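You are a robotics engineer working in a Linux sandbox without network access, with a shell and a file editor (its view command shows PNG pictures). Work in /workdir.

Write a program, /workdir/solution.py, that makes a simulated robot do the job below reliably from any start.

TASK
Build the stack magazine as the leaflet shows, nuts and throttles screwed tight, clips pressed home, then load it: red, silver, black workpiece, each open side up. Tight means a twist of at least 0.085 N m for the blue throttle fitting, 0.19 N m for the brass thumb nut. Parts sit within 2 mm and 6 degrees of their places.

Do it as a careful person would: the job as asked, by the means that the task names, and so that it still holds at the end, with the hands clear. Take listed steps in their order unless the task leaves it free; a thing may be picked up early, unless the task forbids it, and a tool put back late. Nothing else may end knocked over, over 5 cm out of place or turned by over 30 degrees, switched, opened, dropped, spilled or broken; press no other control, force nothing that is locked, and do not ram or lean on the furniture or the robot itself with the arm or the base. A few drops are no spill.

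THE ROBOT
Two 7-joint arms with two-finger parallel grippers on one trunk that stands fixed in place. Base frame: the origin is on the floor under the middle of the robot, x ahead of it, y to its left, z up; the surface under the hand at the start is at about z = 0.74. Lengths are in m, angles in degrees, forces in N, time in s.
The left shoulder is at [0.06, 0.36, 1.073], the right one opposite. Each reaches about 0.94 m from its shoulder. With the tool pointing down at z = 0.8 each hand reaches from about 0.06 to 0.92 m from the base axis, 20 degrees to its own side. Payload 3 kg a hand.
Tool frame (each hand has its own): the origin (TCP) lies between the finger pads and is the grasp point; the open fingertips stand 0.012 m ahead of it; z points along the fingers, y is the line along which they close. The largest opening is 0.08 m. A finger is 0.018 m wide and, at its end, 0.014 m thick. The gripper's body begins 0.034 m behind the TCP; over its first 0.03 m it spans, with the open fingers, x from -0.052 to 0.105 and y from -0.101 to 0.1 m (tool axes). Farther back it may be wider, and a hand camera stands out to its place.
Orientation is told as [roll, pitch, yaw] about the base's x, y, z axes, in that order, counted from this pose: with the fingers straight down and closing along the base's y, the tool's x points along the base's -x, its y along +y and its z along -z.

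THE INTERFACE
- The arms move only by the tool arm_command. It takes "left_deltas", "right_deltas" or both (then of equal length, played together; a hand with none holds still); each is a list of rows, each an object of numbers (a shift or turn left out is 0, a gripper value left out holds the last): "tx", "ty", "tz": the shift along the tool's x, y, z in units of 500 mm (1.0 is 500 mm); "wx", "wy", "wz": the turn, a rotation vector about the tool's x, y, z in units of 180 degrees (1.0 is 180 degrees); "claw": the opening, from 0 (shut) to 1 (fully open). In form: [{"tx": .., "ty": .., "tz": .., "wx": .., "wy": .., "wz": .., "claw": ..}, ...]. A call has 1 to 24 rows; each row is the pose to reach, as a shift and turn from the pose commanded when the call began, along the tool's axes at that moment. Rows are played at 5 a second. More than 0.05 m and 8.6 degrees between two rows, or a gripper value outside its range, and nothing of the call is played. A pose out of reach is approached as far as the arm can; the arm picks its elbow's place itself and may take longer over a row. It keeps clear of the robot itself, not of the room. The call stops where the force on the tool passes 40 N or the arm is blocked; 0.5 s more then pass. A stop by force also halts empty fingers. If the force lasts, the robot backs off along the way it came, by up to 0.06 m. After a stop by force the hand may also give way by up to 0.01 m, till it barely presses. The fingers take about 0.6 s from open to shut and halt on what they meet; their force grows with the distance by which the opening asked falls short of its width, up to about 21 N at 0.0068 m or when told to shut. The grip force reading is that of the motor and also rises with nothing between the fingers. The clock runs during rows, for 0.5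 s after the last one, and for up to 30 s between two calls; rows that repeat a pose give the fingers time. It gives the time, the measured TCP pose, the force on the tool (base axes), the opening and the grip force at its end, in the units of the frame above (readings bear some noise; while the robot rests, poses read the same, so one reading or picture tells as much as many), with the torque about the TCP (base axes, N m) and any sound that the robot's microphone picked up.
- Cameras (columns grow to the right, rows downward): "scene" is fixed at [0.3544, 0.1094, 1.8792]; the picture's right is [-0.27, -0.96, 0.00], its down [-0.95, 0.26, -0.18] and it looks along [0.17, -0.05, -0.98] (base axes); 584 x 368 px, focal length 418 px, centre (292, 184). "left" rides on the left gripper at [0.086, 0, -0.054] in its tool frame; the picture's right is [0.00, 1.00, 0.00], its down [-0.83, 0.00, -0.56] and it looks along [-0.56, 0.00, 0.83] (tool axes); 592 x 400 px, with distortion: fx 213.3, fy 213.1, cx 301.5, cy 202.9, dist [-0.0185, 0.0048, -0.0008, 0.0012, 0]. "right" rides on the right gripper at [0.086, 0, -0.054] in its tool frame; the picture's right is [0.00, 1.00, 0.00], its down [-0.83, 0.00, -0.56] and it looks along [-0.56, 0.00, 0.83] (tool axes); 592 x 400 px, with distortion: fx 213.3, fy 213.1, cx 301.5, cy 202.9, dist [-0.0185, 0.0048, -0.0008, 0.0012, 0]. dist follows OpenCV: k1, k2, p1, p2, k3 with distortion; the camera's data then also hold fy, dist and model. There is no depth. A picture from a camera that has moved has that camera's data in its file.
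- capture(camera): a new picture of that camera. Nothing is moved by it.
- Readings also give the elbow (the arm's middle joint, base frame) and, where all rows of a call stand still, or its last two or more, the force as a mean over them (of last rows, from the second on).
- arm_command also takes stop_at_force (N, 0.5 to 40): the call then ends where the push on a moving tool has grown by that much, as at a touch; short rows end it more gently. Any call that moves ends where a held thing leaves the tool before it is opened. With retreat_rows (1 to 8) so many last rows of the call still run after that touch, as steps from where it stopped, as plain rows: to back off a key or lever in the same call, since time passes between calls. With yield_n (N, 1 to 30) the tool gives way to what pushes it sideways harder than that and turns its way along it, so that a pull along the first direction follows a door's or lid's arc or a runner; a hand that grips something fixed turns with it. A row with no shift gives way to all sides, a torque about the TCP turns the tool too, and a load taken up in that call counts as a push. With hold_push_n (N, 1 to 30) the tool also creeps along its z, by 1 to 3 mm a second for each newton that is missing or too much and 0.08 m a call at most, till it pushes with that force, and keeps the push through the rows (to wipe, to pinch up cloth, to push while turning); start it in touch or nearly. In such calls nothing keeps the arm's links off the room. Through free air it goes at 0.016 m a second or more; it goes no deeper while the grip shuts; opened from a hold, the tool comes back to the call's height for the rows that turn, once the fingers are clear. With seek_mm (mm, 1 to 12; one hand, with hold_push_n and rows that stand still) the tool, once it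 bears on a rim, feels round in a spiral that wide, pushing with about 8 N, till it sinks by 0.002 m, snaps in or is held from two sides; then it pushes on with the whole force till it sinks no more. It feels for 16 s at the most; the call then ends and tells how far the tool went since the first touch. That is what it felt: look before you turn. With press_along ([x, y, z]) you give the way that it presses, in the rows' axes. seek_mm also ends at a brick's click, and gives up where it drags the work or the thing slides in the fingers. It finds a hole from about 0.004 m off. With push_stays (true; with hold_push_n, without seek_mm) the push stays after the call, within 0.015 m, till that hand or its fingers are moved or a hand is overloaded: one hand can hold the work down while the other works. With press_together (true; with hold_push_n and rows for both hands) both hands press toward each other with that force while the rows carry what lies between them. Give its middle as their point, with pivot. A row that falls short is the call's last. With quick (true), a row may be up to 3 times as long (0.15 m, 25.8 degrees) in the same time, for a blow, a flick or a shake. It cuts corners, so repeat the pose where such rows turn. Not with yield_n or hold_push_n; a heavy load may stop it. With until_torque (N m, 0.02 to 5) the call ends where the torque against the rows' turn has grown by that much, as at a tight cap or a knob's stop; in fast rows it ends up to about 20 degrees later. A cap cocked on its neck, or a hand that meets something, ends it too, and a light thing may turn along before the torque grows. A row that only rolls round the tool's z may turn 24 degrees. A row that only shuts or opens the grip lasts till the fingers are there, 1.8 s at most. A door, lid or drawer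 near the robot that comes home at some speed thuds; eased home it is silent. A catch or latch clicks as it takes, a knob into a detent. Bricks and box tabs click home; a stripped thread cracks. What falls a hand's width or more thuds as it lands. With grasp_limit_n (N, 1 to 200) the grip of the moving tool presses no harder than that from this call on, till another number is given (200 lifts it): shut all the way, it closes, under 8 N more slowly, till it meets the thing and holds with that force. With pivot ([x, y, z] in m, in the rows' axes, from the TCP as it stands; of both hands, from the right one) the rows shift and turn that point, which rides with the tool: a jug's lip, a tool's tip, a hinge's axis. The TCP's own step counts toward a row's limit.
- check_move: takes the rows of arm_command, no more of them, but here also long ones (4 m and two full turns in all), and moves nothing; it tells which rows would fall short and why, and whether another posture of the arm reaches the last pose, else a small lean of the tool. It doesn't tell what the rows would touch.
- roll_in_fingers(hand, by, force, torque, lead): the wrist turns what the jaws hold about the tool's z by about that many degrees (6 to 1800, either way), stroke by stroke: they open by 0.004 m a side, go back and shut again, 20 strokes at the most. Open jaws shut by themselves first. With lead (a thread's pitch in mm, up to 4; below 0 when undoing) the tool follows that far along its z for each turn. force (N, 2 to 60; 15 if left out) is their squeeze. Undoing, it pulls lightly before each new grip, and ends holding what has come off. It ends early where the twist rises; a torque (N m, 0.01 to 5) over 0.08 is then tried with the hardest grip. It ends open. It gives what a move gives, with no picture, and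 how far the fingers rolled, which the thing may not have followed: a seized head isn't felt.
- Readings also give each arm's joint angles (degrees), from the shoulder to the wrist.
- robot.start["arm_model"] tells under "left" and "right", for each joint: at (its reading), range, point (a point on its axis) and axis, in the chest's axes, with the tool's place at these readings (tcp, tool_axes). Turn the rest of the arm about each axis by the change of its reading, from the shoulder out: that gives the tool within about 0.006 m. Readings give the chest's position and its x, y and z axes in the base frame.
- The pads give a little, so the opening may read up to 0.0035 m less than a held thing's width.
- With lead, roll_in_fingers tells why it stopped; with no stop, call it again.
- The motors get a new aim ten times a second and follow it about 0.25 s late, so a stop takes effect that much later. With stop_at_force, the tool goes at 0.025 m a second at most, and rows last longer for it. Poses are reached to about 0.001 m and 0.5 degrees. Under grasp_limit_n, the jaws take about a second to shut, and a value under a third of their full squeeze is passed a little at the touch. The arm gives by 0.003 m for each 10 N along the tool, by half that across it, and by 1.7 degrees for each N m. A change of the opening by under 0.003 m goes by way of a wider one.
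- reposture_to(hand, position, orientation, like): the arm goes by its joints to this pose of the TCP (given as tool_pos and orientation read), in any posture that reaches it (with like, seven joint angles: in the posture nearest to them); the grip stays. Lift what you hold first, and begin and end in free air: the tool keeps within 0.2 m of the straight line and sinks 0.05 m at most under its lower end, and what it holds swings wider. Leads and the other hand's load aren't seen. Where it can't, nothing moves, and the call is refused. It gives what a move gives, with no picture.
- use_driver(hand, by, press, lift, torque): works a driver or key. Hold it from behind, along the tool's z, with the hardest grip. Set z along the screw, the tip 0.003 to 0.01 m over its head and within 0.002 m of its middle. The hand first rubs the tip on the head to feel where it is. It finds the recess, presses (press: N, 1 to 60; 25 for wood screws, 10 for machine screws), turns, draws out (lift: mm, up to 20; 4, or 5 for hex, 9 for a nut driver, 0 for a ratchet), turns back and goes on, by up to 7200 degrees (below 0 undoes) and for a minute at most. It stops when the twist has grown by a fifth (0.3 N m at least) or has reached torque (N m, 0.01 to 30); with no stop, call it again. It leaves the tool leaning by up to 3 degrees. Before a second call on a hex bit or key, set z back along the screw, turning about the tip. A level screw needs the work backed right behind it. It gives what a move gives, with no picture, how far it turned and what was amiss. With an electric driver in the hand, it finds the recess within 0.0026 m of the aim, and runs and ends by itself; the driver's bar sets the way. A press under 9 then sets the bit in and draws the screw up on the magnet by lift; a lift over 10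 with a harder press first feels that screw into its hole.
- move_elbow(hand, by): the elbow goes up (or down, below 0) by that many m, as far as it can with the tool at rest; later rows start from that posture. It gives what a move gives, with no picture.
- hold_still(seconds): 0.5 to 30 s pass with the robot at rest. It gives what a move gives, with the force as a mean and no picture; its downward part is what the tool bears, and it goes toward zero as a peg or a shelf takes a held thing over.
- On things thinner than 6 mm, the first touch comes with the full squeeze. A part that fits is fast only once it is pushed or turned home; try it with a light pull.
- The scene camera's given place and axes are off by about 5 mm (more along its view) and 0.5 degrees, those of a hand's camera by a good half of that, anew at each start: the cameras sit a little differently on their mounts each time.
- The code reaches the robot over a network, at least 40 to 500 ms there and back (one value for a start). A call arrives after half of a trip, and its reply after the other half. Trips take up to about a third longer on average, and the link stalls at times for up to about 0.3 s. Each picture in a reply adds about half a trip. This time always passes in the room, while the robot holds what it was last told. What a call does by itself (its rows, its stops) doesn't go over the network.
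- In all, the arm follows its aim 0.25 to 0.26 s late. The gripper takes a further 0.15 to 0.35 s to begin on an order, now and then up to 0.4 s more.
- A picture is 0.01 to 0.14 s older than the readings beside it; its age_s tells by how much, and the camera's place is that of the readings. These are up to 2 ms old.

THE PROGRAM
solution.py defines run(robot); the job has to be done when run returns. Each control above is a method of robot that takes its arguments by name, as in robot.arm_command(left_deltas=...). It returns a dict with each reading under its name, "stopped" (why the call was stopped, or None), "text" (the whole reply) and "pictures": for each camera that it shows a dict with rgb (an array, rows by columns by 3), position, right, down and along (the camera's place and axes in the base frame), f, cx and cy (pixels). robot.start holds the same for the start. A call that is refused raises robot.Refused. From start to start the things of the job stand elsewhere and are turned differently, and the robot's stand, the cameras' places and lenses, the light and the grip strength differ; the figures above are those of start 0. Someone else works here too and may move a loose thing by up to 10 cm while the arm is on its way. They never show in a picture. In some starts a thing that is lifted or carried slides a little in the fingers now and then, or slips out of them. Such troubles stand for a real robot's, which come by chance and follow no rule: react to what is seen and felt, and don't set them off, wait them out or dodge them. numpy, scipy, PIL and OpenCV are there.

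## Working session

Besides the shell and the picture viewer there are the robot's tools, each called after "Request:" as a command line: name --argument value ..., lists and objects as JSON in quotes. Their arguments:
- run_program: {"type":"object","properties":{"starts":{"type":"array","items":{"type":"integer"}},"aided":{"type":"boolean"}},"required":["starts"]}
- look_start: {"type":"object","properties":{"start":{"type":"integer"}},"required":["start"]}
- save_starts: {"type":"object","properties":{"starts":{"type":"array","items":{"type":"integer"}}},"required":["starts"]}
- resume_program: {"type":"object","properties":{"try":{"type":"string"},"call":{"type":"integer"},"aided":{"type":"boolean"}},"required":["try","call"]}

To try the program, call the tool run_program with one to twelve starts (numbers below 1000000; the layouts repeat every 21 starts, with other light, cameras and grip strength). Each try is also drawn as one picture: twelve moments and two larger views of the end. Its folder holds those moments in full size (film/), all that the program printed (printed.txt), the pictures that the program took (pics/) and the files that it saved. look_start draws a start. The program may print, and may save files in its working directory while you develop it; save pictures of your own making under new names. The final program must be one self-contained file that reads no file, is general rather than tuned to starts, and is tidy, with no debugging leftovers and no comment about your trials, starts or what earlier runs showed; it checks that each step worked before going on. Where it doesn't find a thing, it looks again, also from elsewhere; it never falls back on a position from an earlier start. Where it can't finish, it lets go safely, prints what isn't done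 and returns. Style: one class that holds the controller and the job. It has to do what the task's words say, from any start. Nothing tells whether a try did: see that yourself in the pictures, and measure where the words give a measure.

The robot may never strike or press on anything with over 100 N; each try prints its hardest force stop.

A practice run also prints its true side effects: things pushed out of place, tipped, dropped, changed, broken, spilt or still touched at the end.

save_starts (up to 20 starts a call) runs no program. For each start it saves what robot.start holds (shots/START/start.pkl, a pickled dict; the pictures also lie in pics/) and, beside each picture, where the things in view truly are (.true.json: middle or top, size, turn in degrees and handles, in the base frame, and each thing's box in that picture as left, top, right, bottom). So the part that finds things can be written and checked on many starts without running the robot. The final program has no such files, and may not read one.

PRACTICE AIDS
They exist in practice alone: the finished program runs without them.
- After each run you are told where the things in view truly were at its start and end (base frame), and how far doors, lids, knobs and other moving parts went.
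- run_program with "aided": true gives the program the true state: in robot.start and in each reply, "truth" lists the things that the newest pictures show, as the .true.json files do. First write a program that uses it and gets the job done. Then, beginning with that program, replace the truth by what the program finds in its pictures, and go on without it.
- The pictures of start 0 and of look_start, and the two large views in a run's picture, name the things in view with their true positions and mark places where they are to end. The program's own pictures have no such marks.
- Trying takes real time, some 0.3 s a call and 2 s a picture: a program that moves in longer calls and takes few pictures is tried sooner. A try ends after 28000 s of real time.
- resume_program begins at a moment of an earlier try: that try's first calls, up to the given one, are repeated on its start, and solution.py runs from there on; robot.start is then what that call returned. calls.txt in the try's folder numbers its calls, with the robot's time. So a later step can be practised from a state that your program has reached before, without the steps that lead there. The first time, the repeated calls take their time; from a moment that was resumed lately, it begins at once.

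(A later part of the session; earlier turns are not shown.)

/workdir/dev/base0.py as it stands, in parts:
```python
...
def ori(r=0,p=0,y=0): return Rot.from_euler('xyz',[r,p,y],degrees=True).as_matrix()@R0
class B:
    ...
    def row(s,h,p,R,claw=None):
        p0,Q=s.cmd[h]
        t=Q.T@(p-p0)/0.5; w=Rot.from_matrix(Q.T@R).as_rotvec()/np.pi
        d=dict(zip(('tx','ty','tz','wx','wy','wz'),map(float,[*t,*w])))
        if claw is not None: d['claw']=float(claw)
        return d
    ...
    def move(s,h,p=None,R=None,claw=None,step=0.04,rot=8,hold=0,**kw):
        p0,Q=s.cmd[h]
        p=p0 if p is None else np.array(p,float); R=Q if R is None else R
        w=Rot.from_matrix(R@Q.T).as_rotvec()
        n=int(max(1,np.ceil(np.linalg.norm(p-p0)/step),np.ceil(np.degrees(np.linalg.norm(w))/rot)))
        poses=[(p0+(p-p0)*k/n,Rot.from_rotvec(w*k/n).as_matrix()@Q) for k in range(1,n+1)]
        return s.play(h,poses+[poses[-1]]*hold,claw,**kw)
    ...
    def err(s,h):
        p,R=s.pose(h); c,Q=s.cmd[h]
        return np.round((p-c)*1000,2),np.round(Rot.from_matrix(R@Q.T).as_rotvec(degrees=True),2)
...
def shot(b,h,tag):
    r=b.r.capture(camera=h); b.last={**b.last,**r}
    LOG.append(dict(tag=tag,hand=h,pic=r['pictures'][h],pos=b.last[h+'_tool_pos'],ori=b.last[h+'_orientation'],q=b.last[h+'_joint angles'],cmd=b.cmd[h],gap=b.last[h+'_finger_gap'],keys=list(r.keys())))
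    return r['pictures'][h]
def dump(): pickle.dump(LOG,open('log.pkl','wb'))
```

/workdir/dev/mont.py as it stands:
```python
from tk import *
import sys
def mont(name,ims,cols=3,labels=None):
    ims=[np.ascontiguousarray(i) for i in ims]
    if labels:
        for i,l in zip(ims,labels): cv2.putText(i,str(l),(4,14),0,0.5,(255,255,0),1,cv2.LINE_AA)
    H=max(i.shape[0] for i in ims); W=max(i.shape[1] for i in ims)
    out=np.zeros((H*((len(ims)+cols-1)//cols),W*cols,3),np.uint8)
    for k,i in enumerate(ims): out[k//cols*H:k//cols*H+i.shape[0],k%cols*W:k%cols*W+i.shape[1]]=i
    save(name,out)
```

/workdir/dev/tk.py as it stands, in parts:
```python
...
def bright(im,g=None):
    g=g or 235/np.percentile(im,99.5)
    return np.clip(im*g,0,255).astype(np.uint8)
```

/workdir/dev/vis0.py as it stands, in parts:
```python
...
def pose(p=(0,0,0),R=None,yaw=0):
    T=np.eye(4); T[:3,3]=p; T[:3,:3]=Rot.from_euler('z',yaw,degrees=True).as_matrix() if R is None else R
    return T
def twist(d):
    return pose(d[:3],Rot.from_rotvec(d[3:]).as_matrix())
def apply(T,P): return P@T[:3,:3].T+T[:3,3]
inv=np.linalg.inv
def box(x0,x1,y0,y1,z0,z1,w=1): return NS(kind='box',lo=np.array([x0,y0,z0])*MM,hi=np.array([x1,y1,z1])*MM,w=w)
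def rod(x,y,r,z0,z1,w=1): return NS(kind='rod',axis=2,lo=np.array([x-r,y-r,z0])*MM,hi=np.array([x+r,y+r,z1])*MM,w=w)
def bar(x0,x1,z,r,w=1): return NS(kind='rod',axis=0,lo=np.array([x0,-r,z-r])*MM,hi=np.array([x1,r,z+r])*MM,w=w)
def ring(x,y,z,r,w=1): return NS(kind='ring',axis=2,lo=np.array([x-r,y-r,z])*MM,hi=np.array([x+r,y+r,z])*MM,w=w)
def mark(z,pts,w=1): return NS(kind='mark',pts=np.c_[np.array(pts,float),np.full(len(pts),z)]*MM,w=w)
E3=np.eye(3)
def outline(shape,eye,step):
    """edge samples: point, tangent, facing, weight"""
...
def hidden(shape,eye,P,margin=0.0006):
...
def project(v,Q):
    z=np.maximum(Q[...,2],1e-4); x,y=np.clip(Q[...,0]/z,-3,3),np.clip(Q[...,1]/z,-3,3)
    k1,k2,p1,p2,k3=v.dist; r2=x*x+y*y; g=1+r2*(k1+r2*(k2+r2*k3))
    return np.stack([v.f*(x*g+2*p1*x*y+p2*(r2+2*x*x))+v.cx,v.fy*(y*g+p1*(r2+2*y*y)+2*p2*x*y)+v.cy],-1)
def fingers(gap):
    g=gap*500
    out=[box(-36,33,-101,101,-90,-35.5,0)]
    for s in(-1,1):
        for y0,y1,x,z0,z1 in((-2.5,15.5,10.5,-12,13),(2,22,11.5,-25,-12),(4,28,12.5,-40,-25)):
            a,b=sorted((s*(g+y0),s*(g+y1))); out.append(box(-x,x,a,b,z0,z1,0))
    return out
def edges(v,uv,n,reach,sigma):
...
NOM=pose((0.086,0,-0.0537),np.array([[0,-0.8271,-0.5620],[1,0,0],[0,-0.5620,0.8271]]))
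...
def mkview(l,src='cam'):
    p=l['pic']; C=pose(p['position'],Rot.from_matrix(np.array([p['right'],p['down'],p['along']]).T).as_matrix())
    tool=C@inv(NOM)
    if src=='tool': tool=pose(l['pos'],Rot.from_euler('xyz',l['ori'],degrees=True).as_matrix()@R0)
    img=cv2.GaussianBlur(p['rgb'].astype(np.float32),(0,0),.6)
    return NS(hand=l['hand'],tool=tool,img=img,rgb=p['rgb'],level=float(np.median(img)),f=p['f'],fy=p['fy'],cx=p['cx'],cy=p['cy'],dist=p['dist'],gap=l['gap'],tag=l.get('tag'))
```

View /workdir/v/a.png

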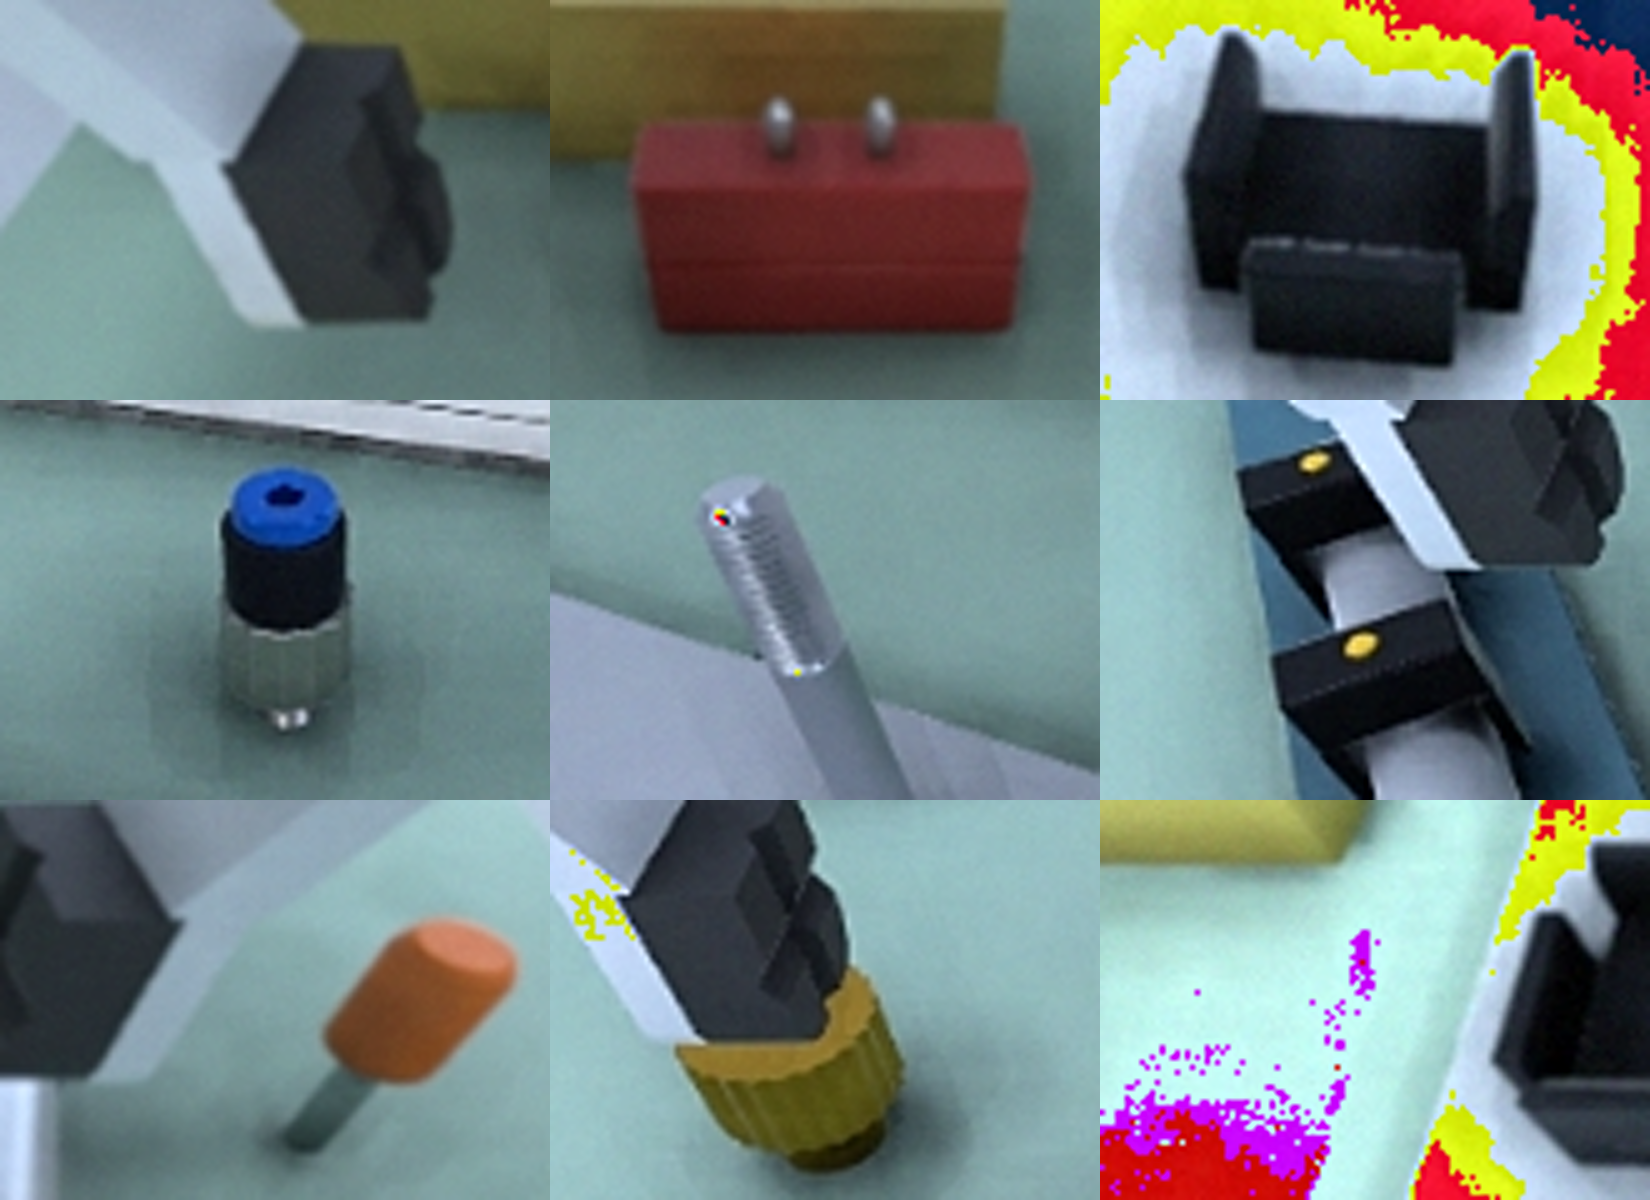

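```bash
cd /workdir/dev; sed -i 's/np.clip(im\*g,0,255)/np.clip(im*float(g),0,255)/' tk.py; cat > dims.py <<'E'
from mont import *
from vis0 import *
import sys
L=pickle.load(open('../runs/004_start0/log.pkl','rb'))
def plate(p):
    t=p['t']; S=[box(-180,180,-48,48,p['b'],t)]
    for u in(p['c1'],p['c2']):
        S+=[box(u-p['cl'],u+p['cl'],-p['ci'],p['ci'],t,p['cf'])]
        for s in(-1,1):
            a,b=sorted((s*p['ci'],s*p['co'])); S+=[box(u-p['cl'],u+p['cl'],a,b,t,p['ch'])]
    S+=[box(p['w0'],p['w1'],-p['ww'],p['ww'],t,p['wh'])]
    for s in(-1,1):
        S+=[rod(p['uc']+s*p['du'],s*p['dv'],p['rs'],t,p['hs'],.5),rod(p['uc']-s*p['du'],s*p['dv'],p['rs'],t,p['hp'],.5),rod(p['ue'],s*p['ve'],p['re'],t,p['he'],.5)]
    return S
M={}
M['plate']=(plate,dict(t=12,b=0.01,c1=-154,c2=-66,cl=7.5,ci=11.3,co=14,cf=20,ch=31,w0=-168,w1=-165.3,ww=8,wh=28,uc=80,du=38,dv=29,rs=3,hs=61,hp=22,ue=165,ve=18,re=2.5,he=21),(0.7,0.075,-90),[16,17,18,19,20,21,22,26,27,28,44,39,38,29,31,30])
M['rail']=(lambda p:[box(-p['l'],p['l'],-p['w'],p['w'],0,p['h']),ring(p['u'],0,p['h'],p['r']),ring(-p['u'],0,p['h'],p['r'])],dict(l=75,w=8,h=27,u=38,r=3.4),(0.74,0.362,-90),[0,1,2,3,4,5])
M['pusher']=(lambda p:[box(p['s'],p['l'],-p['w'],p['w'],0,p['h']),box(-p['l'],p['s'],-p['w'],p['w'],0,p['h2']),ring(p['u'],0,p['h2'],p['r'])],dict(l=48,w=20.5,h=22,h2=14,s=-27,u=-38,r=3.3),(0.678,0.366,-77),[3,4,5,6,7,8,1,2])
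M['stop']=(lambda p:[box(-p['l'],p['l'],-p['w'],p['w'],0,p['h'])]+[rod(0,s*p['v'],p['r'],p['h'],p['h2']) for s in(-1,1)],dict(l=9,w=28,h=25,v=7,r=2,h2=31),(0.839,0.37,-179),[0,1,2])
M['cyl']=(lambda p:[box(-p['a']-p['b'],-p['a']+p['b'],-p['w'],p['w'],0,p['h']),box(p['a']-p['b'],p['a']+p['b'],-p['w'],p['w'],0,p['h']),bar(-p['a']+p['b'],p['a']-p['b'],p['z'],p['r']),bar(p['a']+p['b'],p['e0'],p['z'],p['r2'],.5),box(p['e0'],p['e1'],-p['ew'],p['ew'],p['ez0'],p['ez1']),ring(p['ue'],0,p['ez1'],p['re']),ring(p['a'],0,p['h'],p['rp']),ring(-p['a'],0,p['h'],p['rp'])],dict(a=44,b=11,w=11,h=22,z=11,r=9,r2=3,e0=74,e1=90,ew=7,ez0=8,ez1=14,ue=82,re=3.5,rp=5),(0.555+0.0175*.122,0.32+0.0175,-97),[6,7,8,9,10,11,12,13,14,15])
M['pin']=(lambda p:[rod(0,0,p['r'],p['z'],p['h']),rod(0,0,p['r2'],0,p['z'],.5)],dict(r=7,z=16,h=32,r2=3),(0.505,0.301,0),[6,9,10,11,12,13,14,15])
M['fit']=(lambda p:[rod(0,0,p['r0'],0,p['z0'],.5),rod(0,0,p['r1'],p['z0'],p['z1'],.5),rod(0,0,p['r2'],p['z1'],p['z2']),rod(0,0,p['r3'],p['z2'],p['z3']),ring(0,0,p['z3'],p['r4'])],dict(r0=4.5,z0=7,r1=8.8,z1=20,r2=7.5,z2=32,r3=6.5,z3=35,r4=2.2),(0.623,0.08,0),[18,20,21,22,25,26])
M['fit2']=(M['fit'][0],M['fit'][1],(0.789,-0.08,0),[26,27,28,31,44])
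M['nut']=(lambda p:[rod(0,0,p['r'],p['z'],p['h']),rod(0,0,p['r2'],0,p['z']),ring(0,0,p['h'],p['r3'])],dict(r=12,z=8,h=22,r2=7,r3=3.2),(0.605,0.010,0),[20,21,22,23,24,25,26,31])
M['red']=(lambda p:[rod(0,0,p['r'],0,p['h']),ring(0,0,p['h'],p['r2']),ring(0,0,p['h3'],p['r3']),ring(0,0,p['h3'],p['r4'])],dict(r=20,h=25,r2=17,r3=12,r4=10,h3=24),(0.526,-0.235,0),[29,32,33,34,35,36,37])
M['silver']=(M['red'][0],M['red'][1],(0.713,-0.173,0),[27,28,31,38,39,40])
def tube(p):
    S=[rod(0,0,p['r'],0,p['h']),ring(0,0,p['h'],p['r2'])]; return S
M['tube']=(tube,dict(r=25,h=70,r2=21.5),(0.595,-0.113,0),[23,24,28,29,30,31,34])
M['bridge']=(lambda p:[box(-p['l'],p['l'],-p['w'],p['w'],0,p['t']),rod(0,0,p['r'],p['t'],p['h']),ring(0,0,p['h'],p['r2'])]+[ring(s*p['u'],s*p['v'],p['t'],p['rh']) for s in(-1,1)],dict(l=51,w=39,t=8,r=29,h=20,r2=25.5,u=38,v=29,rh=3.6),(0.843,-0.229,39),[27,39,40,41,42,43])
M['sensor']=(lambda p:[box(-p['l'],p['l'],-p['w'],p['w'],0,p['h']),bar(-p['e'],-p['l'],p['z'],p['r'],.5),mark(p['h'],[(p['a0'],0),(p['a1'],p['aw']),(p['a1'],-p['aw'])])],dict(l=8,w=13,h=24,e=11,z=13,r=5,a0=-5,a1=4,aw=5),(0.591,0.45,12),[7,8])
M['sensor0']=(M['sensor'][0],M['sensor'][1],(0.606,0.382,14),[3,5])
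def holder(p):
    S=[box(p['x0'],p['x1'],-p['w'],p['w'],0,p['t']),bar(-p['bl'],p['bl'],p['z'],p['r'])]
    for s in(-1,1):
        u=s*p['u']; S+=[box(u-p['l'],u+p['l'],-p['rw'],p['rw'],p['z1'],p['z2']),ring(u,0,p['z2']+.5,p['rl'])]
        for q in(-1,1):
            a,b=sorted((q*p['ri'],q*p['ro'])); S+=[box(u-p['l'],u+p['l'],a,b,p['z0'],p['z1'],.5)]
    S+=[ring(p['h1'],0,p['t'],p['r1']),ring(p['h2'],0,p['t'],p['r2']),ring(p['h3'],0,p['t'],p['r2'])]
    return S
M['holder']=(holder,dict(x0=-176,x1=54,w=25,t=14,bl=45,z=26,r=9,u=23,l=6,rw=12,z1=35,z2=44,rl=2,ri=9.2,ro=11.5,z0=21,h1=-70,h2=-110,h3=-150,r1=3.3,r2=5),(0.5425,-0.001,-91),[23,24,25,31,30,20,22])
def solve(names,src,mounts,T,free,sched,verbose=True,fitmount=True):
    V={i:mkview(L[i],src) for n in names for i in M[n][3]}
    keys=[('m',h,k) for h in('left','right') for k in range(6)] if fitmount else []
    for n in names: keys+=[('T',n,k) for k in((0,1,5,2,3,4) if n=='plate' and 'tilt' in free else(0,1,5))]+[('p',n,k) for k in M[n][1] if n in free]
    ix={k:i for i,k in enumerate(keys)}
    for reach,sig in sched:
        A=np.zeros((len(keys),)*2); B=np.zeros(len(keys)); st={}
        for n in names:
            f,p,_,vs=M[n]; S=f(p); step=.004 if n in('plate',) else .0015
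            Sd={k:f({**p,k:p[k]+1e-4}) for k in p} if n in free else {}
            for i in vs:
                v=V[i]; C=v.tool@mounts[v.hand]; X=inv(C)@T[n]; eye=inv(X)[:3,3]
                P,t,w,tag=outline(S,eye,step); Q=apply(X,P); uv=project(v,Q)
                ok=(w>0)&(Q[:,2]>.03)&(uv[:,0]>8)&(uv[:,0]<584)&(uv[:,1]>8)&(uv[:,1]<392)&(Q[:,2]<.25)
                ok&=~hidden(S,eye,P)&~hidden(fingers(v.gap),mounts[v.hand][:3,3],apply(mounts[v.hand],Q))
                if ok.sum()<5: continue
                P,t,w,Q,uv=P[ok],t[ok],w[ok],Q[ok],uv[ok]
                d=project(v,Q+1e-4*t@X[:3,:3].T)-uv; nn=d[:,::-1]*[1,-1]; nn/=np.linalg.norm(nn,axis=1)[:,None]+1e-12
                g=np.stack([np.sum((project(v,Q+1e-5*e)-uv)*nn,1)/1e-5 for e in E3],1)
                r,s=edges(v,uv,nn,reach,sig); w=w*np.minimum(s/.08,1)**2/(1+(r/(.4*sig))**2)
                J=np.zeros((len(r),len(keys))); go=g@X[:3,:3]; Jo=np.c_[go,np.cross(P,go)]; Jm=-np.c_[g,np.cross(Q,g)]
                for k in range(6):
                    if('m',v.hand,k) in ix: J[:,ix['m',v.hand,k]]=Jm[:,k]
                    if('T',n,k) in ix: J[:,ix['T',n,k]]=Jo[:,k]
                for k,S2 in Sd.items():
                    P2=outline(S2,eye,step)[0]
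                    if len(P2)==len(ok): J[:,ix['p',n,k]]=np.sum((P2[ok]-P)*go,1)/1e-7
                A+=J.T@(J*w[:,None]); B+=J.T@(w*r); st[n,i]=(np.sqrt(np.sum(w*r*r)/w.sum()),w.sum())
        x=np.linalg.solve(A+np.diag([3e6 if k[0]=='p' else(1e5 if k[2]<3 else 1e2) for k in keys]),B)
        for h in mounts:
            if fitmount: mounts[h]=mounts[h]@twist(np.array([x[ix['m',h,k]] for k in range(6)]))
        for n in names:
            T[n]=T[n]@twist(np.array([x[ix['T',n,k]] if('T',n,k) in ix else 0 for k in range(6)]))
            if n in free:
                for k in M[n][1]: M[n][1][k]+=x[ix['p',n,k]]*1000
    if verbose:
        for h in mounts: D=inv(NOM)@mounts[h]; print(h,np.round(D[:3,3]*1000,2),np.round(Rot.from_matrix(D[:3,:3]).as_rotvec(degrees=True),3))
        for n in names: print(n,np.round(T[n][:3,3],4),np.round(Rot.from_matrix(T[n][:3,:3]).as_euler('xyz',degrees=True),2),'rms',[round(float(st[n,i][0]),2) for i in M[n][3] if(n,i) in st],{k:round(float(x),1) for k,x in M[n][1].items()} if n in free else'')
    return V
def overlay(v,mount,items,scale=4,crop=True,gain=1.6):
    C=v.tool@mount; U=[]
    for S,T in items:
        X=inv(C)@T; eye=inv(X)[:3,3]; P,t,w,tag=outline(S,eye,.001); Q=apply(X,P)
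        ok=(w>0)&(Q[:,2]>.02)&~hidden(S,eye,P)&~hidden(fingers(v.gap),mount[:3,3],apply(mount,Q)); U.append(project(v,Q[ok]))
    U=np.concatenate(U); U=U[(U[:,0]>0)&(U[:,0]<592)&(U[:,1]>0)&(U[:,1]<400)]
    x0,y0=np.maximum(U.min(0)-10,0).astype(int); x1,y1=(U.max(0)+10).astype(int)
    im=bright(v.rgb,gain)[y0:y1,x0:x1]; sc=min(570/im.shape[1],420/im.shape[0]); im=cv2.resize(im,None,fx=sc,fy=sc,interpolation=cv2.INTER_CUBIC)
    for u in((U-[x0,y0]+.5)*sc-.5): cv2.circle(im,(int(u[0]*16),int(u[1]*16)),12,(255,0,255),-1,cv2.LINE_AA,4)
    return im[::-1,::-1]
for n in M: M[n]=(M[n][0],dict(M[n][1]),)+M[n][2:]
T0={n:pose((*M[n][2][:2],.74),yaw=M[n][2][2]) for n in M}
if __name__=='__main__':
  for src in('tool','cam'):
    mounts={h:NOM.copy() for h in('left','right')}; T=dict(T0)
    names=['plate','rail','pusher','bridge','red']
    solve(names,src,mounts,T,[],[(14,10)]*5+[(8,5)]*5+[(4,2.5)]*3,False)
    V=solve(names,src,mounts,T,names,[(4,2.5)]*4+[(3,1.5)]*4)
  pickle.dump((mounts,T,{n:M[n][1] for n in M}),open('d1.pkl','wb'))
  mont('a',[overlay(V[i],mounts[V[i].hand],[(M[n][0](M[n][1]),T[n])]) for n,i in[('plate',17),('plate',19),('plate',21),('plate',27),('plate',44),('rail',0),('pusher',4),('bridge',42),('red',36)]])
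E
time python3 dims.py
```

```text
left [2.53 1.45 4.64] [-0.041  0.164 -0.314]
right [-4.66  1.72 -1.84] [ 0.161 -0.047 -0.074]
plate [0.7    0.0753 0.74  ] [  0.     0.   -89.95] rms [0.38, 0.4, 0.44, 0.44, 0.38, 0.46, 0.43, 0.42, 0.44, 0.37, 0.32, 0.37, 0.43, 0.31, 0.39, 0.38] {'t': 12.7, 'b': 2.9, 'c1': -154.0, 'c2': -66.1, 'cl': 8.7, 'ci': 11.8, 'co': 14.7, 'cf': 19.7, 'ch': 29.5, 'w0': -168.2, 'w1': -165.7, 'ww': 8.7, 'wh': 26.1, 'uc': 80.0, 'du': 38.1, 'dv': 29.5, 'rs': 2.7, 'hs': 60.0, 'hp': 21.5, 'ue': 165.1, 've': 18.0, 're': 2.1, 'he': 20.4}
rail [0.7401 0.3626 0.74  ] [  0.     0.   -89.99] rms [0.37, 0.24, 0.23, 0.25, 0.26, 0.22] {'l': 74.5, 'w': 8.0, 'h': 26.4, 'u': 38.0, 'r': 3.4}
pusher [0.6783 0.3663 0.74  ] [  0.     0.   -76.79] rms [0.25, 0.45, 0.38, 0.3, 0.36, 0.35, 0.36, 0.39] {'l': 47.8, 'w': 20.3, 'h': 21.0, 'h2': 12.7, 's': -25.7, 'u': -37.8, 'r': 3.4}
bridge [ 0.8432 -0.2293  0.74  ] [ 0.    0.   38.89] rms [0.32, 0.31, 0.28, 0.31, 0.27, 0.28] {'l': 50.9, 'w': 38.9, 't': 7.2, 'r': 29.0, 'h': 19.4, 'r2': 25.5, 'u': 38.1, 'v': 29.6, 'rh': 3.6}
red [ 0.5263 -0.2346  0.74  ] [ 0.    0.   -0.16] rms [0.35, 0.59, 0.29, 0.29, 0.4, 0.48, 0.4] {'r': 19.8, 'h': 24.5, 'r2': 16.8, 'r3': 11.9, 'r4': 11.0, 'h3': 23.9}
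left [2.56 1.64 4.45] [-0.077  0.153 -0.36 ]
right [-4.56  1.82 -1.68] [ 0.204 -0.083 -0.068]
plate [0.7    0.0757 0.74  ] [  0.     0.   -89.89] rms [0.33, 0.41, 0.47, 0.4, 0.46, 0.46, 0.45, 0.4, 0.41, 0.42, 0.52, 0.39, 0.39, 0.48, 0.48, 0.4] {'t': 12.6, 'b': 3.0, 'c1': -153.9, 'c2': -65.8, 'cl': 8.7, 'ci': 11.9, 'co': 14.7, 'cf': 19.6, 'ch': 29.5, 'w0': -168.5, 'w1': -166.0, 'ww': 8.7, 'wh': 25.5, 'uc': 80.0, 'du': 38.0, 'dv': 29.5, 'rs': 2.7, 'hs': 60.0, 'hp': 21.1, 'ue': 164.9, 've': 17.9, 're': 2.1, 'he': 19.6}
rail [0.7399 0.3628 0.74  ] [  0.     0.   -89.89] rms [0.34, 0.2, 0.22, 0.23, 0.36, 0.23] {'l': 74.6, 'w': 8.0, 'h': 26.4, 'u': 38.0, 'r': 3.4}
pusher [0.678  0.3666 0.74  ] [  0.     0.   -76.74] rms [0.35, 0.32, 0.35, 0.45, 0.41, 0.37, 0.46, 0.4] {'l': 47.8, 'w': 20.3, 'h': 21.1, 'h2': 12.7, 's': -25.6, 'u': -37.9, 'r': 3.4}
bridge [ 0.8432 -0.2288  0.74  ] [ 0.    0.   38.93] rms [0.29, 0.33, 0.32, 0.29, 0.29, 0.33] {'l': 50.8, 'w': 38.9, 't': 7.1, 'r': 29.0, 'h': 19.4, 'r2': 25.5, 'u': 38.1, 'v': 29.6, 'rh': 3.6}
red [ 0.5264 -0.2341  0.74  ] [ 0.    0.   -0.05] rms [0.35, 0.44, 0.37, 0.36, 0.38, 0.38, 0.37] {'r': 19.8, 'h': 24.4, 'r2': 16.9, 'r3': 11.2, 'r4': 11.2, 'h3': 23.9}
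real	0m38.019s
user	1m2.364s
sys	0m0.420s
```

View /workdir/v/a.png

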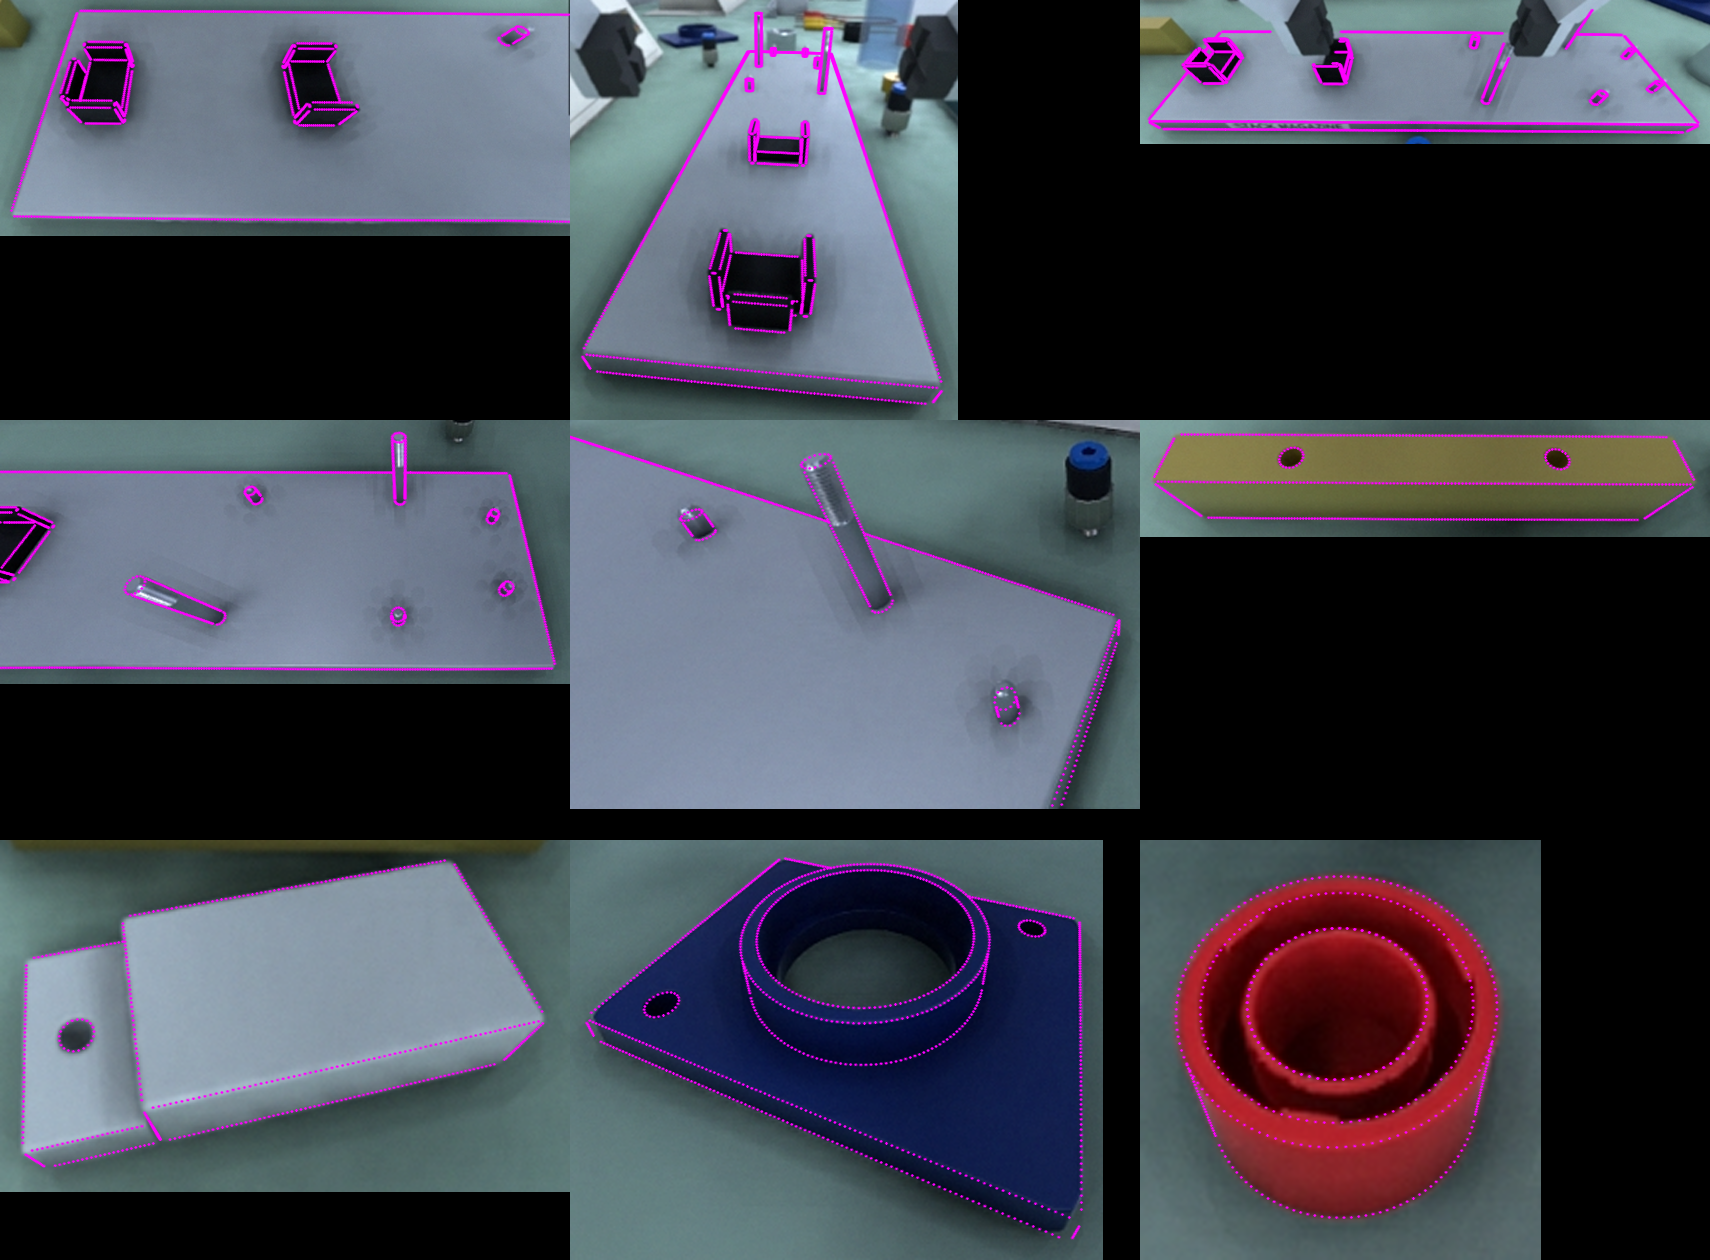

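```bash
cd /workdir/dev; export OMP_NUM_THREADS=1 OPENBLAS_NUM_THREADS=1; cat > d2.py <<'E'
from dims import *
mounts,T,P=pickle.load(open('d1.pkl','rb'))
for n in('plate','rail','pusher','bridge','red'): M[n][1].update(P[n])
solve(['plate','rail','pusher','bridge','red'],'tool',mounts,T,[],[(3,1.5)]*3)
names=[n for n in M if n not in('plate','rail','pusher','bridge','red')]
solve(names,'tool',mounts,T,[],[(6,4)]*3,False,False)
V=solve(names,'tool',mounts,T,names,[(8,5)]*3+[(4,2.5)]*4+[(3,1.5)]*4,True,False)
pickle.dump((mounts,T,{n:M[n][1] for n in M}),open('d2.pkl','wb'))
mont('a',[overlay(V[i],mounts[V[i].hand],[(M[n][0](M[n][1]),T[n])]) for n,i in[('stop',1),('cyl',12),('pin',6),('fit2',44),('nut',26),('tube',29),('sensor',7),('holder',24),('holder',31)]])
E
time python3 d2.py
```

```text
left [2.54 1.53 4.63] [-0.018  0.161 -0.309]
right [-4.6   1.63 -1.75] [ 0.146 -0.058 -0.075]
plate [0.7001 0.0755 0.74  ] [  0.     0.   -89.95] rms [0.39, 0.36, 0.43, 0.45, 0.43, 0.47, 0.45, 0.4, 0.44, 0.4, 0.33, 0.36, 0.46, 0.33, 0.37, 0.4] 
rail [0.7401 0.3626 0.74  ] [  0.     0.   -89.99] rms [0.33, 0.27, 0.23, 0.25, 0.31, 0.26] 
pusher [0.6783 0.3664 0.74  ] [  0.     0.   -76.79] rms [0.25, 0.54, 0.38, 0.32, 0.36, 0.36, 0.38, 0.41] 
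bridge [ 0.8432 -0.2293  0.74  ] [ 0.    0.   38.88] rms [0.33, 0.31, 0.27, 0.33, 0.25, 0.31] 
red [ 0.5264 -0.2345  0.74  ] [ 0.    0.   -0.06] rms [0.38, 0.54, 0.36, 0.33, 0.38, 0.48, 0.38] 
left [2.54 1.53 4.63] [-0.018  0.161 -0.309]
right [-4.6   1.63 -1.75] [ 0.146 -0.058 -0.075]
stop [0.8385 0.3696 0.74  ] [   0.      0.   -179.45] rms [0.36, 0.36, 0.34] {'l': 9.1, 'w': 27.7, 'h': 23.4, 'v': 7.1, 'r': 1.8, 'h2': 29.8}
cyl [0.5572 0.3377 0.74  ] [  0.     0.   -97.26] rms [0.38, 0.35, 0.27, 0.31, 0.31, 0.35, 0.35, 0.3, 0.33, 0.45] {'a': 43.9, 'b': 11.0, 'w': 10.9, 'h': 21.4, 'z': 10.6, 'r': 9.0, 'r2': 2.8, 'e0': 73.9, 'e1': 89.8, 'ew': 6.9, 'ez0': 14.0, 'ez1': 13.9, 'ue': 81.9, 're': 3.5, 'rp': 4.9}
pin [0.505  0.3011 0.74  ] [ 0.    0.   -0.03] rms [0.5, 0.31, 0.31, 0.4, 0.29, 0.29, 0.31, 0.47] {'r': 6.8, 'z': 17.0, 'h': 29.7, 'r2': 2.6}
fit [0.6227 0.0804 0.74  ] [ 0.  0. -0.] rms [0.41, 0.46, 0.49, 0.44, 0.45, 0.39] {'r0': 3.2, 'z0': 5.3, 'r1': 7.5, 'z1': 19.1, 'r2': 7.2, 'z2': 31.8, 'r3': 6.5, 'z3': 34.3, 'r4': 2.2}
fit2 [ 0.7889 -0.0805  0.74  ] [ 0.    0.   -0.01] rms [0.41, 0.37, 0.31, 0.34, 0.42] {'r0': 4.6, 'z0': 3.8, 'r1': 8.0, 'z1': 19.8, 'r2': 7.7, 'z2': 31.7, 'r3': 6.3, 'z3': 34.4, 'r4': 2.3}
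nut [0.6053 0.01   0.74  ] [ 0.    0.   -0.05] rms [0.29, 0.25, 0.4, 0.23, 0.27, 0.27, 0.18, 0.26] {'r': 12.1, 'z': 8.5, 'h': 20.4, 'r2': 7.6, 'r3': 3.2}
silver [ 0.7129 -0.1725  0.74  ] [ 0.    0.   -0.27] rms [0.4, 0.44, 0.46, 0.5, 0.36, 0.43] {'r': 19.8, 'h': 24.3, 'r2': 16.9, 'r3': 11.7, 'r4': 11.4, 'h3': 23.6}
tube [ 0.5952 -0.1125  0.74  ] [0.   0.   0.01] rms [0.39, 0.56, 0.42, 0.4, 0.41, 0.46, 0.38] {'r': 24.8, 'h': 69.6, 'r2': 21.6}
sensor [0.5926 0.4499 0.74  ] [ 0.    0.   11.02] rms [0.38, 0.41] {'l': 7.7, 'w': 12.6, 'h': 23.7, 'e': 10.5, 'z': 14.6, 'r': 5.6, 'a0': -5.4, 'a1': 4.6, 'aw': 4.9}
sensor0 [0.6076 0.3826 0.74  ] [ 0.    0.   14.28] rms [0.37, 0.39] {'l': 7.7, 'w': 12.6, 'h': 23.8, 'e': 11.2, 'z': 13.7, 'r': 6.3, 'a0': -5.4, 'a1': 4.2, 'aw': 4.7}
holder [ 0.5424 -0.0011  0.74  ] [  0.     0.   -90.95] rms [0.39, 0.43, 0.28, 0.37, 0.3, 0.38, 0.4] {'x0': -173.8, 'x1': 54.3, 'w': 23.8, 't': 13.3, 'bl': 46.9, 'z': 24.4, 'r': 8.9, 'u': 23.0, 'l': 5.6, 'rw': 11.6, 'z1': 33.8, 'z2': 42.9, 'rl': 1.9, 'ri': 9.0, 'ro': 11.9, 'z0': 20.5, 'h1': -71.3, 'h2': -110.8, 'h3': -153.0, 'r1': 6.7, 'r2': 7.7}
real	0m16.013s
user	0m15.678s
sys	0m0.257s
```

View /workdir/v/a.png

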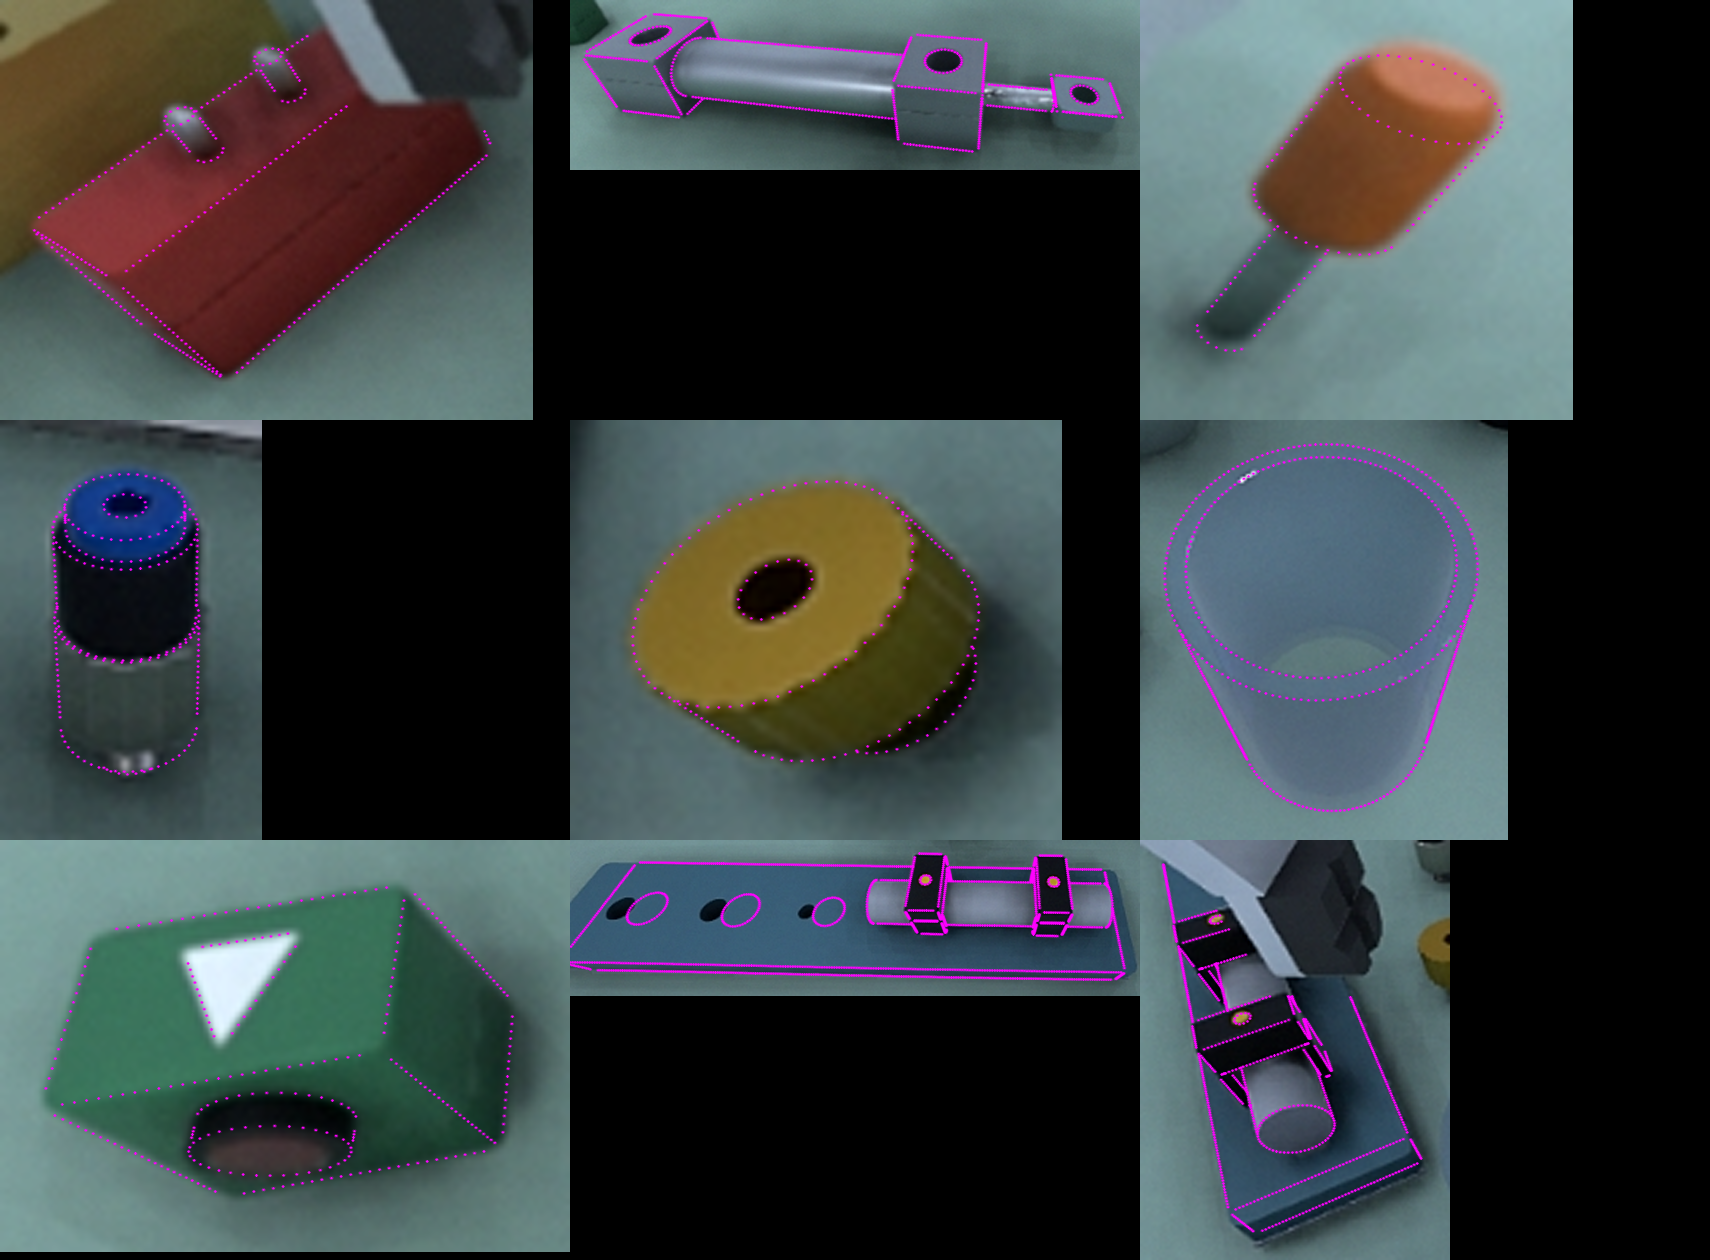

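```bash
cd /workdir
cat dev/base0.py > solution.py; cat >> solution.py <<'E'
def run(robot):
    b=B(robot); np.set_printoptions(precision=2,suppress=True,linewidth=200)
    h='right'
    b.move('left',[0.5,0.45,1.05])
    P=np.array([0.70,-0.02,0.86])
    b.move(h,P,ori(0,0,90)); print(b.last['time'],*b.err(h))
    for k in range(3): b.move(h,hold=2); print('hold',b.last['time'],*b.err(h))
    b.last=robot.hold_still(seconds=3); print('still',*b.err(h))
    for ax in range(3):
        for d in (0.5,0.5,0.5,0.5,-0.5,-0.5,-0.5,-0.5,-0.5,-0.5,2,2,-2):
            p0=b.pose(h)[0]; b.move(h,b.cmd[h][0]+np.eye(3)[ax]*d/1000,hold=1); print(ax,d,(b.pose(h)[0]-p0)*1000,*b.err(h))
    for k in range(4):
        b.move(h,b.cmd[h][0]+[0,0,-0.01],step=0.003,stop_at_force=3); print('down',b.last['time'],*b.err(h))
    b.move(h,b.cmd[h][0]+[0,0,0.04]); print('up',*b.err(h))
    b.move(h,b.cmd[h][0]+[0,0,-0.04],step=0.003,stop_at_force=3); print('down',b.last['time'],*b.err(h),b.last['text'])
    b.move(h,b.cmd[h][0]+[0,0,0.04],claw=0,hold=4); print('up',*b.err(h),b.last['right_finger_gap'],b.last['right_finger_force'])
    shot(b,h,'shut')
    # touch the plate
    b.move(h,[0.70,0.0,0.80],hold=1); print(*b.err(h))
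    b.move(h,[0.70,0.0,0.75],step=0.003,stop_at_force=3); print(b.last['text'])
    b.move(h,hold=2); print(*b.err(h),b.last['right_ft_force'])
    b.move(h,b.cmd[h][0]+[0,0,-0.002],hold=2); print(b.pose(h)[0]*1000,*b.err(h),b.last['right_ft_force'])
    b.move(h,b.cmd[h][0]+[0,0,0.08],hold=2); print(*b.err(h))
    b.move(h,[0.775,0.0,0.83],hold=1)
    b.move(h,[0.775,0.0,0.735],step=0.004,stop_at_force=3); print(b.last['text'])
    b.move(h,b.cmd[h][0]+[0,0,0.004],hold=2); print(b.pose(h)[0]*1000,b.last['right_ft_force'])
    for k in range(5):
        b.move(h,b.cmd[h][0]+[-0.005,0,0.0],step=0.003,stop_at_force=15,hold=2); print(b.pose(h)[0]*1000,*b.err(h),b.last['right_ft_force'])
    b.move(h,b.cmd[h][0]+[0.01,0,0.0]); b.move(h,b.cmd[h][0]+[0,0,0.1])
    print(robot.check_move(right_deltas=[b.row(h,np.array([0.9,0,0.8]),ori(0,0,90))]))
    dump()
E
```

```text
(no output)
```

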